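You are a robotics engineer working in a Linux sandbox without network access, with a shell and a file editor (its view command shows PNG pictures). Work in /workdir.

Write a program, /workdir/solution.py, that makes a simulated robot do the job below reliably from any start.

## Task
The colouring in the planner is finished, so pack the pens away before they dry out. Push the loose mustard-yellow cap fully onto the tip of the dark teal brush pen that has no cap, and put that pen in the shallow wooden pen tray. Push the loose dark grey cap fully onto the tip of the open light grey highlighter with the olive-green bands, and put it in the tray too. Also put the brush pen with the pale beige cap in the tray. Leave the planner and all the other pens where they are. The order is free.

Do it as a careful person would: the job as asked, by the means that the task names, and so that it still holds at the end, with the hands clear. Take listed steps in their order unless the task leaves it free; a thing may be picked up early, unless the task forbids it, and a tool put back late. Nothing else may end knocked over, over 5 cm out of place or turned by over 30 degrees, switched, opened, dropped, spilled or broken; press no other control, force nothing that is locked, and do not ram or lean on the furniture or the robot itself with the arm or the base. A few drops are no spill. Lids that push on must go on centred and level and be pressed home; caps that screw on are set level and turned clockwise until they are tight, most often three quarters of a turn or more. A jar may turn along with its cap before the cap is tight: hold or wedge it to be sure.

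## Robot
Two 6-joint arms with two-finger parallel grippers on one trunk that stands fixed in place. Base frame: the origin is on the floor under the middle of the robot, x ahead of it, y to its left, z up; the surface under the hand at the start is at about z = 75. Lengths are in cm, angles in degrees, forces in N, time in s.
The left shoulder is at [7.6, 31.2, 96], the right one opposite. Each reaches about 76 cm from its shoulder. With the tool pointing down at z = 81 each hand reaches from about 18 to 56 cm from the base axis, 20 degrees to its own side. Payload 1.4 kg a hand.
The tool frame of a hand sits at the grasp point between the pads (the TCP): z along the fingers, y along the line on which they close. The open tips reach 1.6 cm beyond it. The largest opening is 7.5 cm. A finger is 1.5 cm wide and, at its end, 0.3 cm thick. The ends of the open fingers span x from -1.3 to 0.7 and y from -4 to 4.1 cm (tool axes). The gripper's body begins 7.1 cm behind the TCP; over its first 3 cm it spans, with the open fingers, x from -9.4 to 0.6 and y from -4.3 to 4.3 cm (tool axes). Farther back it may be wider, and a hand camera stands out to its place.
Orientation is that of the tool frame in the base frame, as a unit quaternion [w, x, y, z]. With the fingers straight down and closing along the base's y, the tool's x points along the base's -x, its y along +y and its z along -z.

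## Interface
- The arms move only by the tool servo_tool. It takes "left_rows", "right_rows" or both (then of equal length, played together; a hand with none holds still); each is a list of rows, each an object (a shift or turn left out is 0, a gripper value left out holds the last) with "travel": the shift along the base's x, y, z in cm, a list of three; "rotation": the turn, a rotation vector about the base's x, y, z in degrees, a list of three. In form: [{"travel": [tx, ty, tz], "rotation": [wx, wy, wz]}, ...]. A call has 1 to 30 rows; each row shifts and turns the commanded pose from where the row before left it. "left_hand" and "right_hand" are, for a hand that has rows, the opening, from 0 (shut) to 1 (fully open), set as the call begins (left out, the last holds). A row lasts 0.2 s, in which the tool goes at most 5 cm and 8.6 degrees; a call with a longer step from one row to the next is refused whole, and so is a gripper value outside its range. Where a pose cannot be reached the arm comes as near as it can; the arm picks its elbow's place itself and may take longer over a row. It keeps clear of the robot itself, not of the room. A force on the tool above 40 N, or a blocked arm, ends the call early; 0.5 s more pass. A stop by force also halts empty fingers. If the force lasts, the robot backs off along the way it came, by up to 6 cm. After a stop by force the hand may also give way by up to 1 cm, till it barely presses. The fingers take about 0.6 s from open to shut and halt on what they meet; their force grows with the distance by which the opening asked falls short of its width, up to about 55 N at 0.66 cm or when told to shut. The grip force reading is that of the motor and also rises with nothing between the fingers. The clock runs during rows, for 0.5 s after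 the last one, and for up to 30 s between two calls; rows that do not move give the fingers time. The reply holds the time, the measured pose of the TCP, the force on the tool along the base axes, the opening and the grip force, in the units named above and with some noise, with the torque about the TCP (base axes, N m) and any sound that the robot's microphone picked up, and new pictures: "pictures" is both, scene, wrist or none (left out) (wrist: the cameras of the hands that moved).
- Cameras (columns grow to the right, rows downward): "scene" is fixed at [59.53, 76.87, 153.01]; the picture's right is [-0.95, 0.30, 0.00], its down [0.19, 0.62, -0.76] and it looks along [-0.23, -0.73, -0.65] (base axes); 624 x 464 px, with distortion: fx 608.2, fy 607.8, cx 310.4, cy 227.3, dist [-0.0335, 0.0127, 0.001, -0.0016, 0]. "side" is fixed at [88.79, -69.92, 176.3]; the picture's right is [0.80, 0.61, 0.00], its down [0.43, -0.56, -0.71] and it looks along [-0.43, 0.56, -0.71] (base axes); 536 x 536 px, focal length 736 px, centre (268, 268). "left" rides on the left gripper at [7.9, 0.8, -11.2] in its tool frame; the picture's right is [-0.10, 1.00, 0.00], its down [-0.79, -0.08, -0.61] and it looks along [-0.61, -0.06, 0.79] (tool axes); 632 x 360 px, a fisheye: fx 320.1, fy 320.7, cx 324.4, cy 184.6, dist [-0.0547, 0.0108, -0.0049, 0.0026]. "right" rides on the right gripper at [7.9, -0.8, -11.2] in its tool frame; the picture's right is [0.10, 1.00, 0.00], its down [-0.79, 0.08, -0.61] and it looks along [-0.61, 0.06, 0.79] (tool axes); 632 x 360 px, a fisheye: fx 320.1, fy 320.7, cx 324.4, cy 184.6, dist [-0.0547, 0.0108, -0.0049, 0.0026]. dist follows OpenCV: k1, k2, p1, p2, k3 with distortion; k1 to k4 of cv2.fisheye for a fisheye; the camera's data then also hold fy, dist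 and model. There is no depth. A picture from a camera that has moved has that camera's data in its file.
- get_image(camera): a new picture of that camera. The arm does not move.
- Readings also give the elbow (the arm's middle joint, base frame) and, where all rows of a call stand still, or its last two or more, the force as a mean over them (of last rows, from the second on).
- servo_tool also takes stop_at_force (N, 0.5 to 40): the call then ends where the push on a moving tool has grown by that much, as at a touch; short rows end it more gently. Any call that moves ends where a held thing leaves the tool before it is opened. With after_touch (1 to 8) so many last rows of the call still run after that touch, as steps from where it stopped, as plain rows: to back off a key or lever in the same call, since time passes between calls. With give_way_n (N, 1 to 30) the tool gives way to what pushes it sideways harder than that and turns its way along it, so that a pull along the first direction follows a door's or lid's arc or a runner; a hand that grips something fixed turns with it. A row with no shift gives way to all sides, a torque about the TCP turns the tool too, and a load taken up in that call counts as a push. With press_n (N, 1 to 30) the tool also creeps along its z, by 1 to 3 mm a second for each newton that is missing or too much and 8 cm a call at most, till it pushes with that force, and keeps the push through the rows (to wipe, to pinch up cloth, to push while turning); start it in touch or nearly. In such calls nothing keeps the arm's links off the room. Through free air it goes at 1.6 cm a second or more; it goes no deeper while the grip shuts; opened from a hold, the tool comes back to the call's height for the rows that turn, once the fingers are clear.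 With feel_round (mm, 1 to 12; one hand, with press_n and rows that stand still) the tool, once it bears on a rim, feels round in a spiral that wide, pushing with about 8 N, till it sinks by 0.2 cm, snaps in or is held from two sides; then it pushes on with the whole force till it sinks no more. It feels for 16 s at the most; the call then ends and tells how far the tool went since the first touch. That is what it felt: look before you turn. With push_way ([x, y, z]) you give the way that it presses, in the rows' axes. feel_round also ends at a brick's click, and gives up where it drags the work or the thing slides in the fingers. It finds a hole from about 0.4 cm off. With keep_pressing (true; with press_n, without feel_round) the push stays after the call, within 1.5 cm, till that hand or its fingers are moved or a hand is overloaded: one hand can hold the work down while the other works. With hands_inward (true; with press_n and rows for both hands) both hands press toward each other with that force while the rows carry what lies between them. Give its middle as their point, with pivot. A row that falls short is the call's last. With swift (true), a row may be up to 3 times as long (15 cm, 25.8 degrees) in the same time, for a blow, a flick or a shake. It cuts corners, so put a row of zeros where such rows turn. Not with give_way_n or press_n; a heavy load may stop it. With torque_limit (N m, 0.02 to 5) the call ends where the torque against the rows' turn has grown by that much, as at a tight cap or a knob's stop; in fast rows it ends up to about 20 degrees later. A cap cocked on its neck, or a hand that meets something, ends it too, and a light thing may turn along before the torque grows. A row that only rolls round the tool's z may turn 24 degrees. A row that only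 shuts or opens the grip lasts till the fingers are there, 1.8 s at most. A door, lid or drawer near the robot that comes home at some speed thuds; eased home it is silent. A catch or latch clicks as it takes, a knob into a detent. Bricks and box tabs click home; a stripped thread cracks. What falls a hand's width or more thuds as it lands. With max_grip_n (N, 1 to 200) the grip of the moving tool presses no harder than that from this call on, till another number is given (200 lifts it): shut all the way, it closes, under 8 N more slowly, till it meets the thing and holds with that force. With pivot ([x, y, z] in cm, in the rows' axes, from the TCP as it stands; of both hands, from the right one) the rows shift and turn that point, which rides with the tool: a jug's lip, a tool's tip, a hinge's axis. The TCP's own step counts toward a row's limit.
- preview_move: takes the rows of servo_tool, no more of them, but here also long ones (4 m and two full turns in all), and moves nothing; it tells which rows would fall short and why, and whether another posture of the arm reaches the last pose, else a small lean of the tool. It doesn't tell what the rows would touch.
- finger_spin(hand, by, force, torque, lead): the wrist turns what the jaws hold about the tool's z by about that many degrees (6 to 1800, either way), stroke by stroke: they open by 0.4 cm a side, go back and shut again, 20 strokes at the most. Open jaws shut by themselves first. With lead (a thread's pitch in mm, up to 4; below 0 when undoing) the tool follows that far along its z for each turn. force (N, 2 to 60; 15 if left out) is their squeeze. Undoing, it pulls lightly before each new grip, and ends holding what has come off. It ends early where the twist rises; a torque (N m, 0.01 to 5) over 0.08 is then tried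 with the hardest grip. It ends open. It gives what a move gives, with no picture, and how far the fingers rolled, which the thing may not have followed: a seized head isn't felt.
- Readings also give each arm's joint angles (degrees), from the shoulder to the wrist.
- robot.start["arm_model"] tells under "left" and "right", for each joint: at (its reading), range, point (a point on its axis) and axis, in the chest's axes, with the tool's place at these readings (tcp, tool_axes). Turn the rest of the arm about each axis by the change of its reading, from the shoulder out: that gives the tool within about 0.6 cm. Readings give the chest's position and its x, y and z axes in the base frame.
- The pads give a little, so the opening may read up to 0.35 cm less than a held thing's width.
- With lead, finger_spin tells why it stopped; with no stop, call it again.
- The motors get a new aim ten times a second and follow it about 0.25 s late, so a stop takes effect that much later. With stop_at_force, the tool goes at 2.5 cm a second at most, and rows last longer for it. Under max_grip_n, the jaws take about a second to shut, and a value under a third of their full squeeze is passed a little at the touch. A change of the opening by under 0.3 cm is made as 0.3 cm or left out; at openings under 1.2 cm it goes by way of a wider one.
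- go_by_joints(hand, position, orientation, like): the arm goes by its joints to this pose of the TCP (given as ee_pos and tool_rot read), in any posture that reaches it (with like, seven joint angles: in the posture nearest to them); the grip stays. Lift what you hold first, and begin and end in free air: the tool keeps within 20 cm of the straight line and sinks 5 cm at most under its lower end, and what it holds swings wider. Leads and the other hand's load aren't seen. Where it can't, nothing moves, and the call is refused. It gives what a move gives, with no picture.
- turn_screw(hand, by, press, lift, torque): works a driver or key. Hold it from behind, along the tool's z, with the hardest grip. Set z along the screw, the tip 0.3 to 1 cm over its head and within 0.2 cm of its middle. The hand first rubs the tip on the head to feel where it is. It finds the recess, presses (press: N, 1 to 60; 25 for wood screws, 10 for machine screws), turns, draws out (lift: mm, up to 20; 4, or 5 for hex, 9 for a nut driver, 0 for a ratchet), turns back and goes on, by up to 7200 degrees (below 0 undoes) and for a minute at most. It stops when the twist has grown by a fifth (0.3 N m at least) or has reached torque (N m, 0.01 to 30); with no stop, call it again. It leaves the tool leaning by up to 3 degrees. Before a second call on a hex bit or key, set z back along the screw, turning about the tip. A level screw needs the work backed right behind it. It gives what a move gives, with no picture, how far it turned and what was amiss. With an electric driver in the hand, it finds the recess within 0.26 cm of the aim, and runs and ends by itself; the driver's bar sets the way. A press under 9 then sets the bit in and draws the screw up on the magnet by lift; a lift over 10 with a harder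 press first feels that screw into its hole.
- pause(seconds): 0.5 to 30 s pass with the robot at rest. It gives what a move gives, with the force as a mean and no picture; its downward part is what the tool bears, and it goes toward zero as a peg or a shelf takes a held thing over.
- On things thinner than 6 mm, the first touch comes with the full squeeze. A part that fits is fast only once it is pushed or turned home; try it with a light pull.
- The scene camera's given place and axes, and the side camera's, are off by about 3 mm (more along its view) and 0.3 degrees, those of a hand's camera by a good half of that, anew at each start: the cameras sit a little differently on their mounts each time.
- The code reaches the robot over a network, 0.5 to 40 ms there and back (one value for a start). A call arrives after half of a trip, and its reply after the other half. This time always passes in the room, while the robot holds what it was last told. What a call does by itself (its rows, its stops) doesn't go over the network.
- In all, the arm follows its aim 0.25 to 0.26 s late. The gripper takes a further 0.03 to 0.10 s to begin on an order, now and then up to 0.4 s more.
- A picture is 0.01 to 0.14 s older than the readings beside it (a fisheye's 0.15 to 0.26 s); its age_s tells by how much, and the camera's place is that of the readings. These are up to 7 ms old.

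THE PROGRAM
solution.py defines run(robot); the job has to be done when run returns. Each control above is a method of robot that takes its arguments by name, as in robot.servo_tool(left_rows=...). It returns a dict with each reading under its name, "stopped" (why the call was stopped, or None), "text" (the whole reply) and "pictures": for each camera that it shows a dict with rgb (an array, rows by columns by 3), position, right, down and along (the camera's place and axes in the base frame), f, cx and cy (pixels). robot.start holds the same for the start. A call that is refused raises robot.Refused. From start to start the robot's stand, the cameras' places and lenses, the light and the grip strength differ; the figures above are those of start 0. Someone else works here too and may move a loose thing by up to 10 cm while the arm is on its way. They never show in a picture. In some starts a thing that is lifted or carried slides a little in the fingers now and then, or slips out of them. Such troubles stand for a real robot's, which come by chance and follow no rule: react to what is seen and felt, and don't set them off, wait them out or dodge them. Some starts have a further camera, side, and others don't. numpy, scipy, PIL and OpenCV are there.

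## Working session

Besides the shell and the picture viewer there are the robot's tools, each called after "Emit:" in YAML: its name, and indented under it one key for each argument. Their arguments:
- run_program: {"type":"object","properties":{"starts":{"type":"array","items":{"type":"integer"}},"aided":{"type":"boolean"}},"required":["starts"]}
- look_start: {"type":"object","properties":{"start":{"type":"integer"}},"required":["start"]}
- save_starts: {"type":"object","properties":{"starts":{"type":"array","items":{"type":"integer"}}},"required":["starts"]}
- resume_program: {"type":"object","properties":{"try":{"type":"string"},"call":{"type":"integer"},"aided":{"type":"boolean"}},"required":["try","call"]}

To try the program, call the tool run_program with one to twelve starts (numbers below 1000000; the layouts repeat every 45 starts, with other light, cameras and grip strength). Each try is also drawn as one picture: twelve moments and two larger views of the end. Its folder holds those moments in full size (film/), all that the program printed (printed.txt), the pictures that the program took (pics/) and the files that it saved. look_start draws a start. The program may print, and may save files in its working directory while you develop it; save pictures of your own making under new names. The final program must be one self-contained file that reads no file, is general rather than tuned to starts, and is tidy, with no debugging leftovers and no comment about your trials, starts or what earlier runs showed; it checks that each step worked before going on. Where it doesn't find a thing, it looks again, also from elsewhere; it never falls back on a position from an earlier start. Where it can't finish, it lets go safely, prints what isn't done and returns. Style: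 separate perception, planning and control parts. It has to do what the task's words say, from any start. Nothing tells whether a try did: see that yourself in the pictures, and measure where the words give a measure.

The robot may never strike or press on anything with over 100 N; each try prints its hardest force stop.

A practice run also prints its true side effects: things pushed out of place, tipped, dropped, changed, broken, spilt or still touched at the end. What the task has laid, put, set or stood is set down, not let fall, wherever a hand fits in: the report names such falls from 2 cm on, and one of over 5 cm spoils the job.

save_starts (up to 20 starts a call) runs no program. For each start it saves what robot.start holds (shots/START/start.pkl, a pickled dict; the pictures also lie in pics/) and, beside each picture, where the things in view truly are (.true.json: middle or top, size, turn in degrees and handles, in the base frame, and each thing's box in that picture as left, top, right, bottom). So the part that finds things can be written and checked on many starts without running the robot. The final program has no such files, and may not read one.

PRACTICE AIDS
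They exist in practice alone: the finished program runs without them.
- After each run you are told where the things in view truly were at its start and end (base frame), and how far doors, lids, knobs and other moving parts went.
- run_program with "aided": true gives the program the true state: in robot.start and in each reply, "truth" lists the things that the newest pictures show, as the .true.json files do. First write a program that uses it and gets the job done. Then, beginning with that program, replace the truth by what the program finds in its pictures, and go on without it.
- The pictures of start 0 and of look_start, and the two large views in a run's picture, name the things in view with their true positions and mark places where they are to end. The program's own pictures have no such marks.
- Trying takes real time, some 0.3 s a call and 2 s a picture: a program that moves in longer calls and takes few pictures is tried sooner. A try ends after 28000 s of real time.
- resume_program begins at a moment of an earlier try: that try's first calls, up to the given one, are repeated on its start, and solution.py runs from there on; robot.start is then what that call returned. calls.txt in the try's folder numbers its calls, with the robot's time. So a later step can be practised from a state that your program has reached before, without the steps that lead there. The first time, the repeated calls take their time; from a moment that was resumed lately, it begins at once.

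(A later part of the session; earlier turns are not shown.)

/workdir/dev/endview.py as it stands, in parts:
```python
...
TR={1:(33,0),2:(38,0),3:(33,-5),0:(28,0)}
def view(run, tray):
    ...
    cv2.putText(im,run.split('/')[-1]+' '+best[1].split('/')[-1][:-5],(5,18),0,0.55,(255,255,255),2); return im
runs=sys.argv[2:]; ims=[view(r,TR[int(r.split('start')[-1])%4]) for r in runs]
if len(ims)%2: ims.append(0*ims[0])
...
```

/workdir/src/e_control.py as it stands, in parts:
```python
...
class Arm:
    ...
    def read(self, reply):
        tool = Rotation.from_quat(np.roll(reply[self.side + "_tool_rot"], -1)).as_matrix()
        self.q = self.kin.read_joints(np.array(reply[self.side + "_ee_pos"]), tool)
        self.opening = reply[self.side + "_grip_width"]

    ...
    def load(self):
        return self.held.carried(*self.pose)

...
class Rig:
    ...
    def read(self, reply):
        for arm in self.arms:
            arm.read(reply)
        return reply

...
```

```bash
cd /workdir; python3 - <<'EOF'
s=open('dev/endview.py').read()
s=s.replace("runs=sys.argv[2:]; ims=[view(r,TR[int(r.split('start')[-1])%4]) for r in runs]","runs=sys.argv[2:]; ims=[view(r.split(':')[0],TR[int(r.split(':')[1])]) for r in runs]")
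open('dev/endview.py','w').write(s)
EOF
R=runs/026_start; python3 dev/endview.py out/end026a.png ${R}2317:0 ${R}90563:1 ${R}275381:1 ${R}360918:0 ${R}518260:1 ${R}627733:0; python3 dev/endview.py out/end026b.png ${R}719086:0 ${R}833351:1 ${R}954272:0 ${R}444447:3; ls ${R}360918/pics/*.png | xargs -n1 basename | sed 's/.png//' | tr '\n' ' '; echo; ls ${R}2317/pics/*.png | xargs -n1 basename | sed 's/.png//' | tr '\n' ' '
```

```text
000_left 000_right 000_scene 000_side 004_left 006_left 009_left 012_left 015_left 017_left 020_left 024_right 027_right 029_right 032_right 035_right 037_right 040_right 043_right 045_right 052_right 054_right 058_right 065_right 068_right 071_right 079_right 083_left 087_left 093_left 098_left 098_right 101_left 101_right 105_left 105_right 112_left 112_right 125_left 125_right 127_left 127_right 134_left 134_right 153_left 156_left 163_left 166_left 169_left 176_left 178_left 181_left 188_left 190_left 193_left 199_left 201_left 205_left 212_left 216_left 219_left 225_left 230_left 232_left 234_left 236_left 239_left 241_left 243_left 246_right 248_right 251_right 253_right 255_right 257_right 259_right 263_left 266_left 272_left 276_right 279_right 285_right 291_left 291_right 293_left 293_right 296_left 296_right 302_left 302_right 322_right 325_right 332_right 334_right 337_right 343_right 345_right 349_right 359_right 362_left 366_left 371_left 373_left 376_left 382_left 384_left 388_left 393_left 395_left 397_left 400_left 411_left 413_left 415_left 417_left 419_left 421_left 423_left 425_left 429_right 431_right 433_right 435_right 437_right 439_right 441_right 
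000_left 000_right 000_scene 000_side 004_left 006_left 009_left 012_left 015_left 017_left 020_left 024_right 027_right 029_right 032_right 035_right 037_right 040_right 043_right 046_right 053_right 056_right 059_right 068_right 071_right 074_right 083_right 088_left 091_left 098_left 104_left 104_right 107_left 107_right 110_left 110_right 116_left 116_right 137_left 139_left 147_left 149_left 153_left 158_left 161_left 164_left 172_left 174_left 178_left 183_left 185_left 189_left 195_left 200_right 203_right 210_right 213_left 216_left 222_left 228_left 228_right 230_left 230_right 232_left 232_right 240_left 240_right 259_left 259_right 263_left 263_right 268_left 268_right 286_left 286_right 288_left 288_right 294_left 294_right 312_left 312_right 314_left 314_right 319_left 319_right 346_left 346_right 348_left 348_right 350_left 350_right 355_left 355_right 375_left 378_left 386_left 388_left 390_left 395_left 397_left 399_left 402_left 413_left 415_left 418_left 423_left 426_left 428_left 435_left 437_left 440_left 445_left 447_left 450_left 453_left 463_left 466_left 468_left 470_left 473_left 475_left 477_left 479_left 482_right 484_right 486_right 488_right 490_right 493_right 495_right 
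```

View /workdir/out/end026a.png

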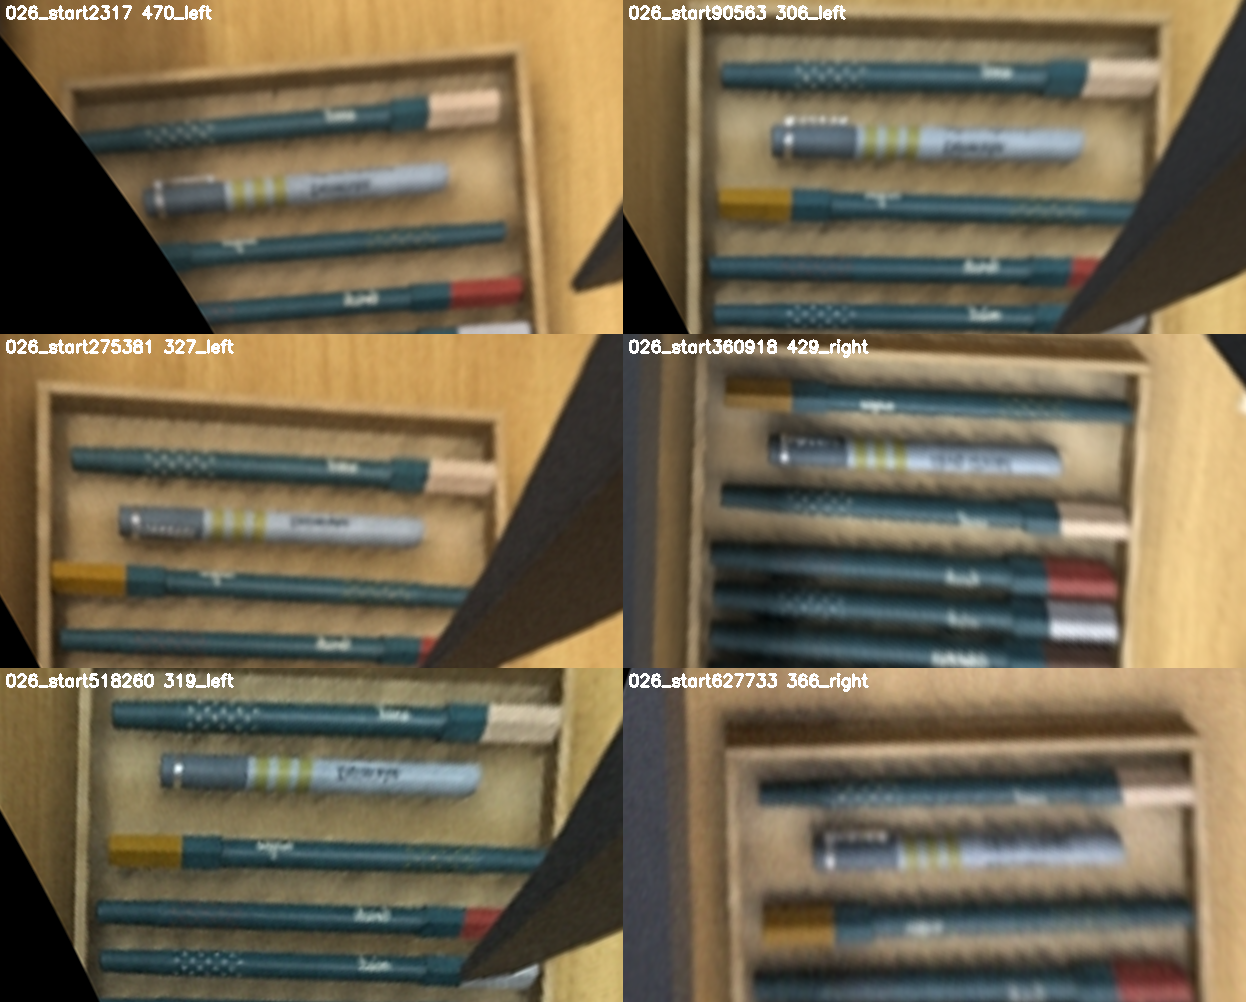

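View /workdir/out/end026b.png

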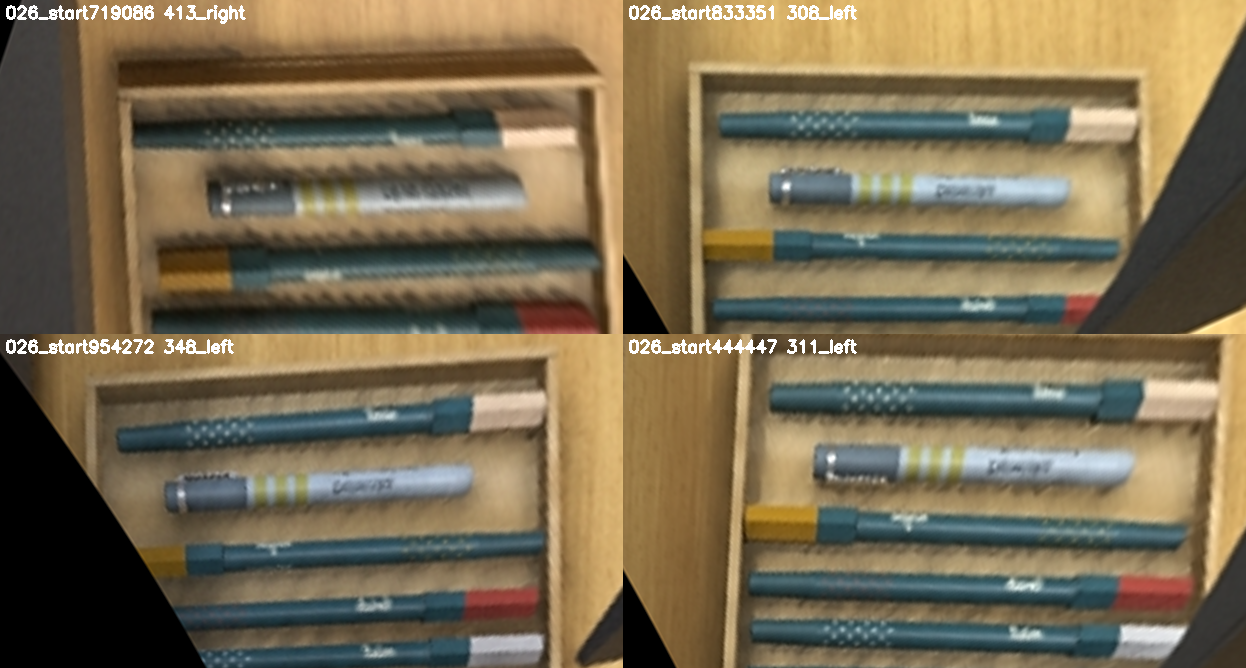

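```bash
cd /workdir; python3 - <<'EOF'
import cv2,numpy as np
def tile(run,names,crop=None,z=1):
    out=[]
    for n in names:
        im=cv2.imread(f'runs/026_start{run}/pics/{n}.png')
        if crop: im=cv2.resize(im[crop[0]:crop[1],crop[2]:crop[3]],(632,360),interpolation=cv2.INTER_CUBIC)
        cv2.putText(im,f'{run} {n}',(5,20),0,0.6,(255,255,255),2); out.append(im)
    return out
a=tile(2317,['482_right','486_right'])+tile(2317,['240_left','240_right','268_left','268_right'],(90,270,166,482))
cv2.imwrite('out/v2317.png',np.vstack([np.hstack(a[i:i+2]) for i in range(0,6,2)]))
a=tile(360918,['219_left','225_left','230_left','234_left','263_left','266_left'])
cv2.imwrite('out/v360918.png',np.vstack([np.hstack(a[i:i+2]) for i in range(0,6,2)]))
EOF
```

```text
(no output)
```

View /workdir/out/v2317.png

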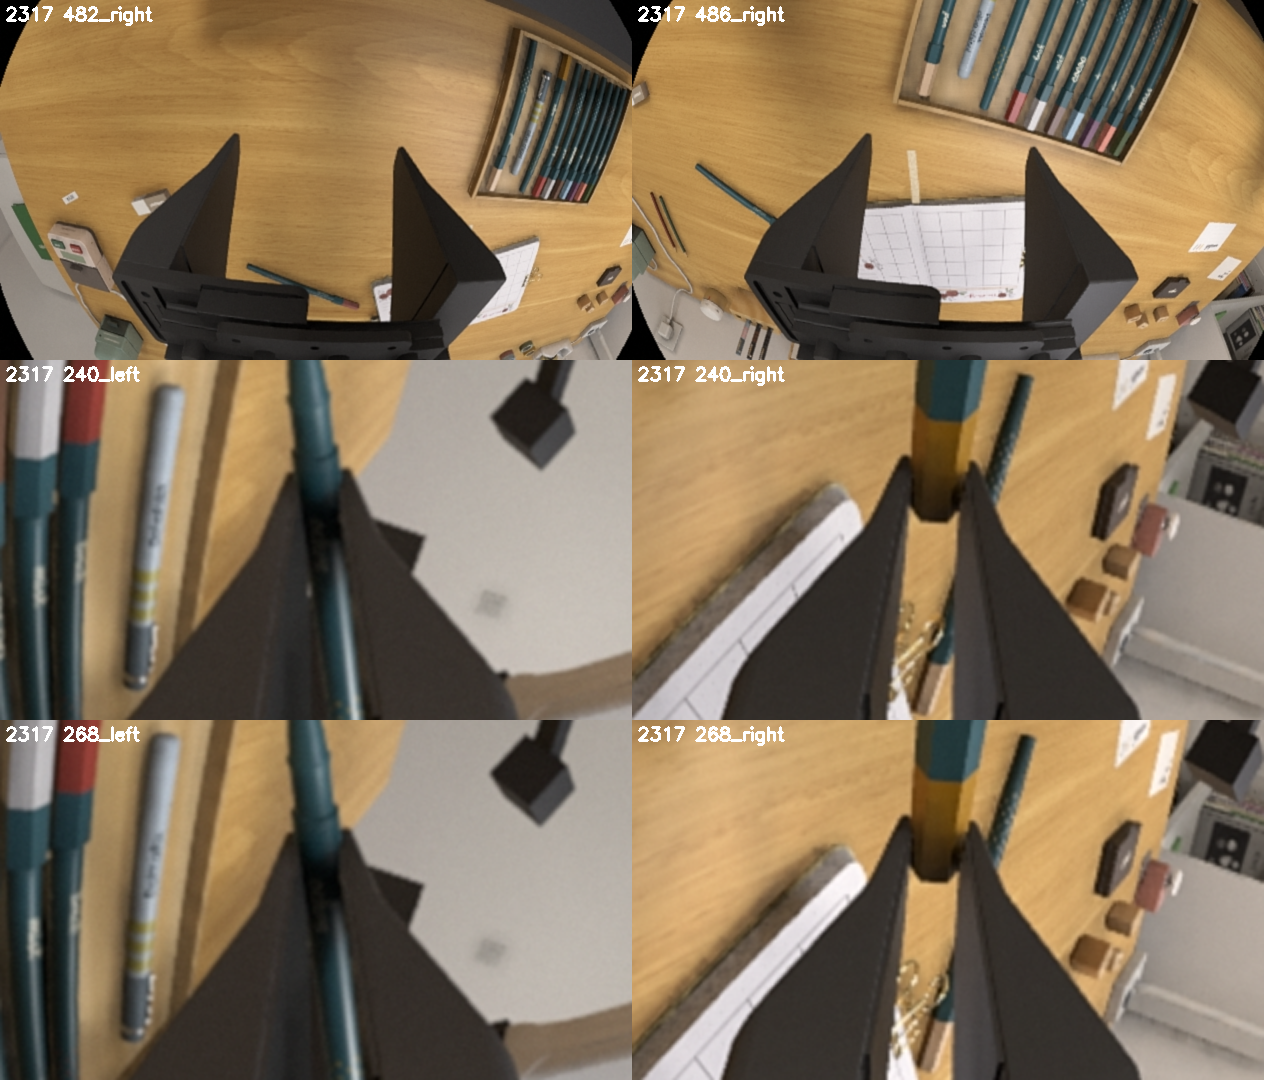

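View /workdir/out/v360918.png

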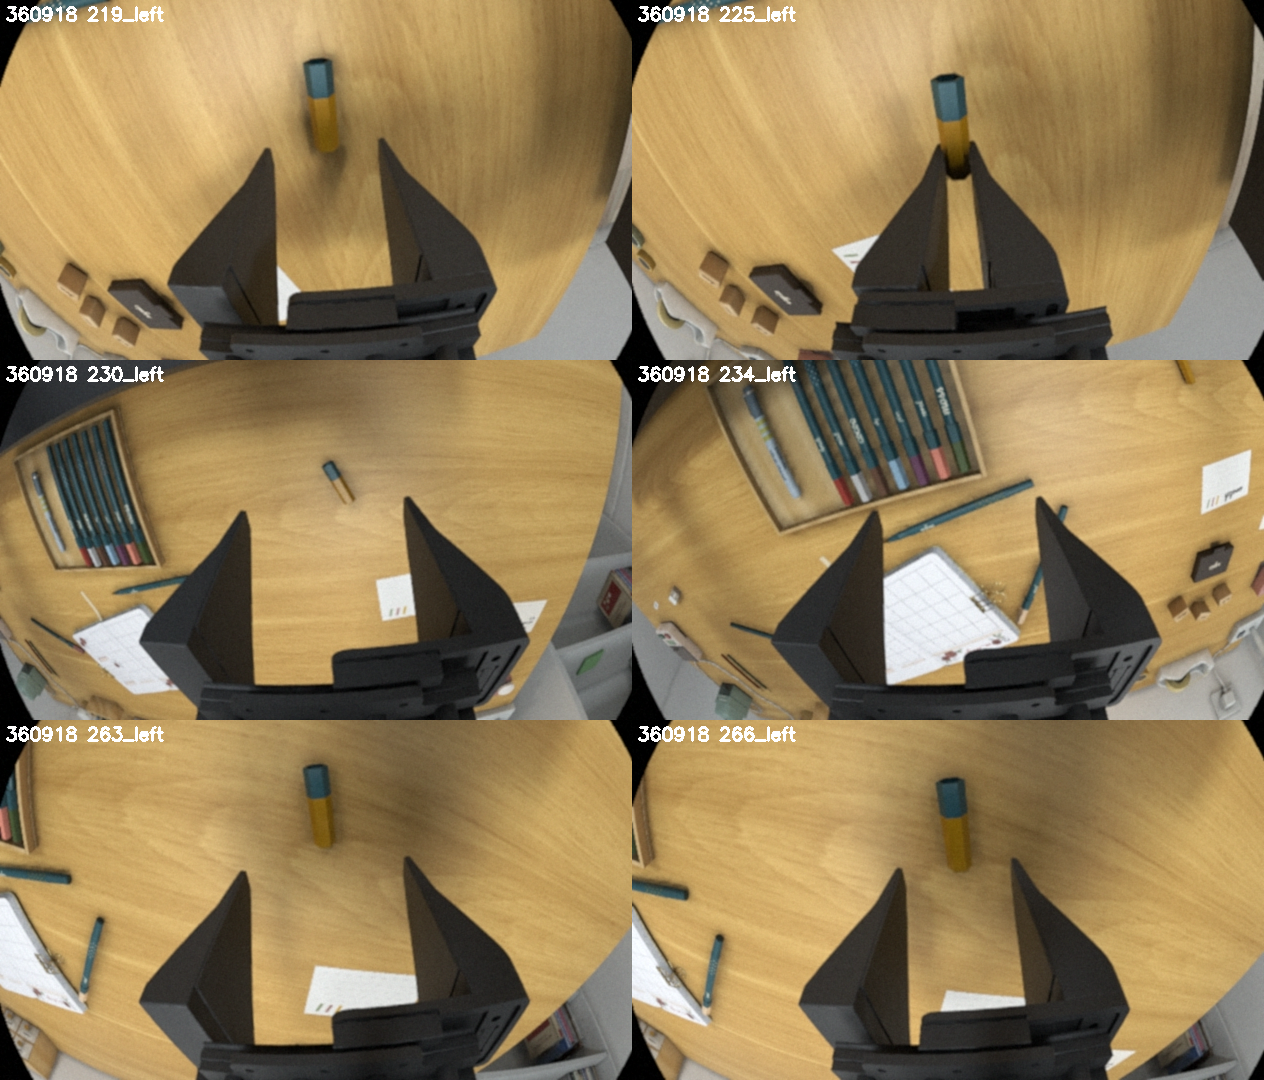

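```bash
cd /workdir; python3 - <<'EOF'
import cv2,numpy as np,json
def tile(run,names,crop):
    out=[]
    for n in names:
        im=cv2.imread(f'runs/026_start{run}/pics/{n}.png')
        im=cv2.resize(im[crop[0]:crop[1],crop[2]:crop[3]],(315,315),interpolation=cv2.INTER_CUBIC)
        cv2.putText(im,f'{n}',(5,20),0,0.6,(255,255,255),2); out.append(im)
    return out
c=(0,170,240,410)
r1=np.hstack(tile(2317,['232_left','232_right','240_left','240_right'],c)); r2=np.hstack(tile(2317,['350_left','350_right','355_left','355_right'],c))
row=[]
for n in('482_right','484_right'):
    c=json.load(open(f'runs/026_start2317/pics/{n}.json')); xs=np.arange(14,42.35,0.045)[:630]; ys=np.arange(-14,3,0.045)
    P=np.stack([*np.meshgrid(xs,ys),np.full((len(ys),len(xs)),76.1)],-1); A=np.array([c['right'],c['down'],c['along']]); L=(P-c['position'])@A.T
    r=np.hypot(L[...,0],L[...,1]); a=np.arctan2(r,L[...,2]); s=a*np.polyval(np.r_[c['dist'][::-1],1],a*a)/r
    row.append(cv2.remap(cv2.imread(f'runs/026_start2317/pics/{n}.png'),(L[...,0]*s*c['f']+c['cx']).astype('f4'),(L[...,1]*s*c['fy']+c['cy']).astype('f4'),cv2.INTER_CUBIC))
cv2.imwrite('out/v2317.png',np.vstack([r1,r2,np.hstack(row)]))
EOF
for d in runs/025_* runs/026_*; do echo "$d paired-looks: $(ls $d/pics/*.png | xargs -n1 basename | cut -c1-3 | uniq -d | tail -n +2 | tr '\n' ' ')"; done
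```

```text
runs/025_start101 paired-looks: 096 099 101 110 222 224 228 235 
runs/025_start102 paired-looks: 103 107 112 117 229 233 236 241 
runs/025_start103 paired-looks: 098 100 104 111 225 227 230 235 
runs/025_start104 paired-looks: 101 104 106 114 227 230 233 240 
runs/025_start105 paired-looks: 100 103 105 112 224 227 230 239 
runs/025_start106 paired-looks: 098 101 103 110 223 226 229 237 
runs/025_start107 paired-looks: 098 101 103 111 227 229 231 237 249 253 259 
runs/025_start108 paired-looks: 098 101 104 112 220 222 225 231 
runs/025_start109 paired-looks: 099 101 104 111 114 116 125 240 242 246 253 
runs/025_start110 paired-looks: 099 102 104 110 225 227 231 236 
runs/026_start131004 paired-looks: 099 101 105 111 229 233 235 241 
runs/026_start2317 paired-looks: 104 107 110 116 228 230 232 240 259 263 268 286 288 294 312 314 319 346 348 350 355 
runs/026_start275381 paired-looks: 099 101 105 111 221 223 225 233 
runs/026_start360918 paired-looks: 098 101 105 112 125 127 134 291 293 296 302 
runs/026_start444447 paired-looks: 099 102 104 112 228 231 233 239 
runs/026_start48122 paired-looks: 098 102 106 114 228 230 234 241 
runs/026_start518260 paired-looks: 099 102 106 114 232 234 238 246 
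runs/026_start627733 paired-looks: 098 100 105 111 227 230 232 237 
runs/026_start719086 paired-looks: 097 099 103 108 221 223 226 231 248 250 257 274 276 282 
runs/026_start833351 paired-looks: 098 100 104 112 228 232 234 242 
runs/026_start90563 paired-looks: 097 101 103 111 223 225 229 236 
runs/026_start954272 paired-looks: 100 103 105 112 221 224 228 233 
```

View /workdir/out/v2317.png

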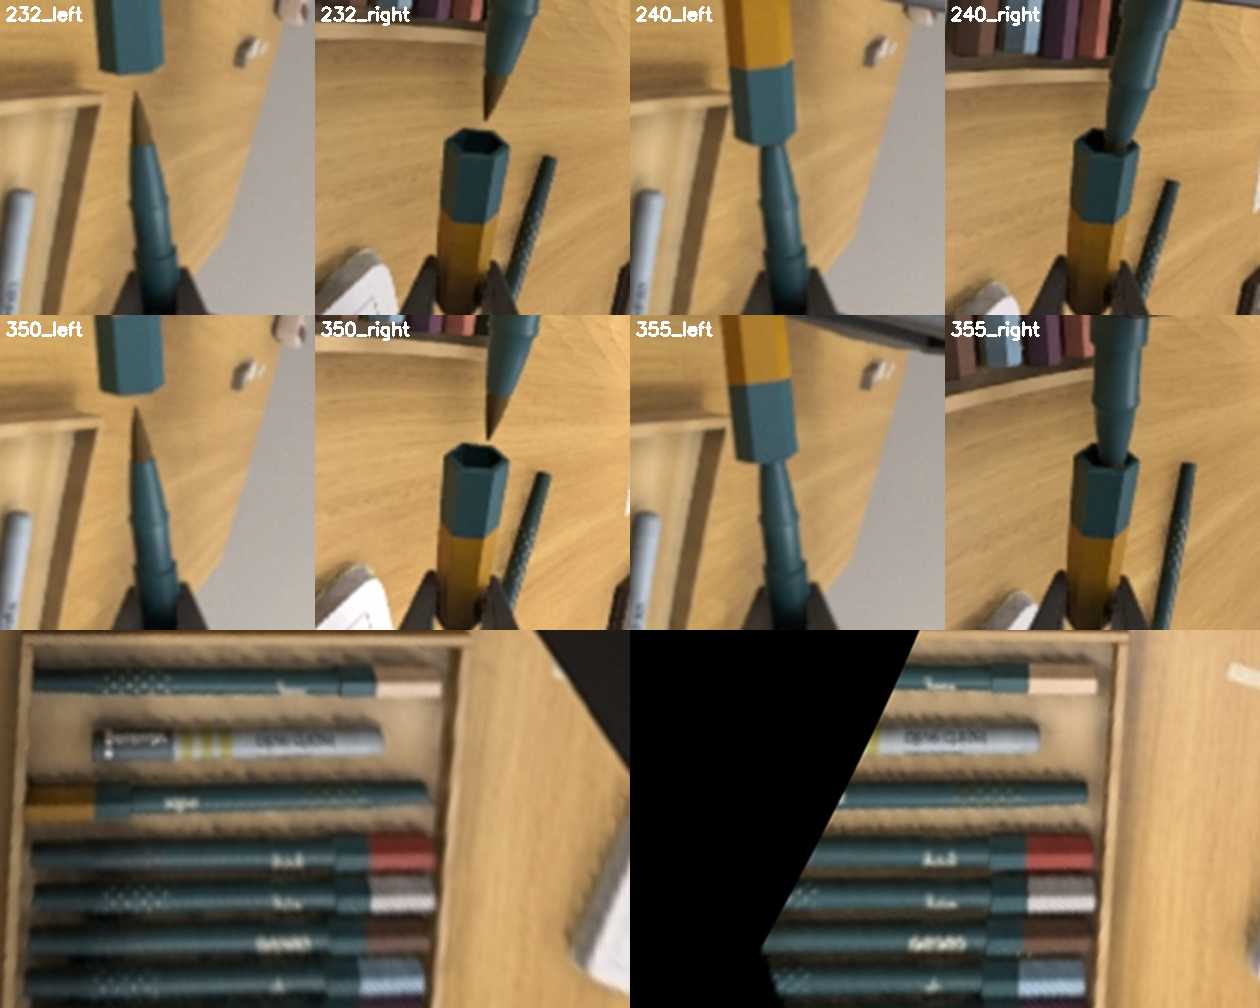

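```bash
cd /workdir; cmp solution.py runs/026_start954272/solution.py && cmp solution.py runs/025_start101/solution.py && echo identical; grep -n -E "open\(|pickle|truth|imwrite|\.save\(|development" solution.py; grep -n "print(" solution.py
```

```text
identical
2118:                print(f"Trouble: {trouble}.")
2151:                print(f"Trouble: {trouble}.")
2162:    print("Not done: " + "; ".join(job.undone()) + "." if job.undone() else "All three pens lie capped in the tray.")
```

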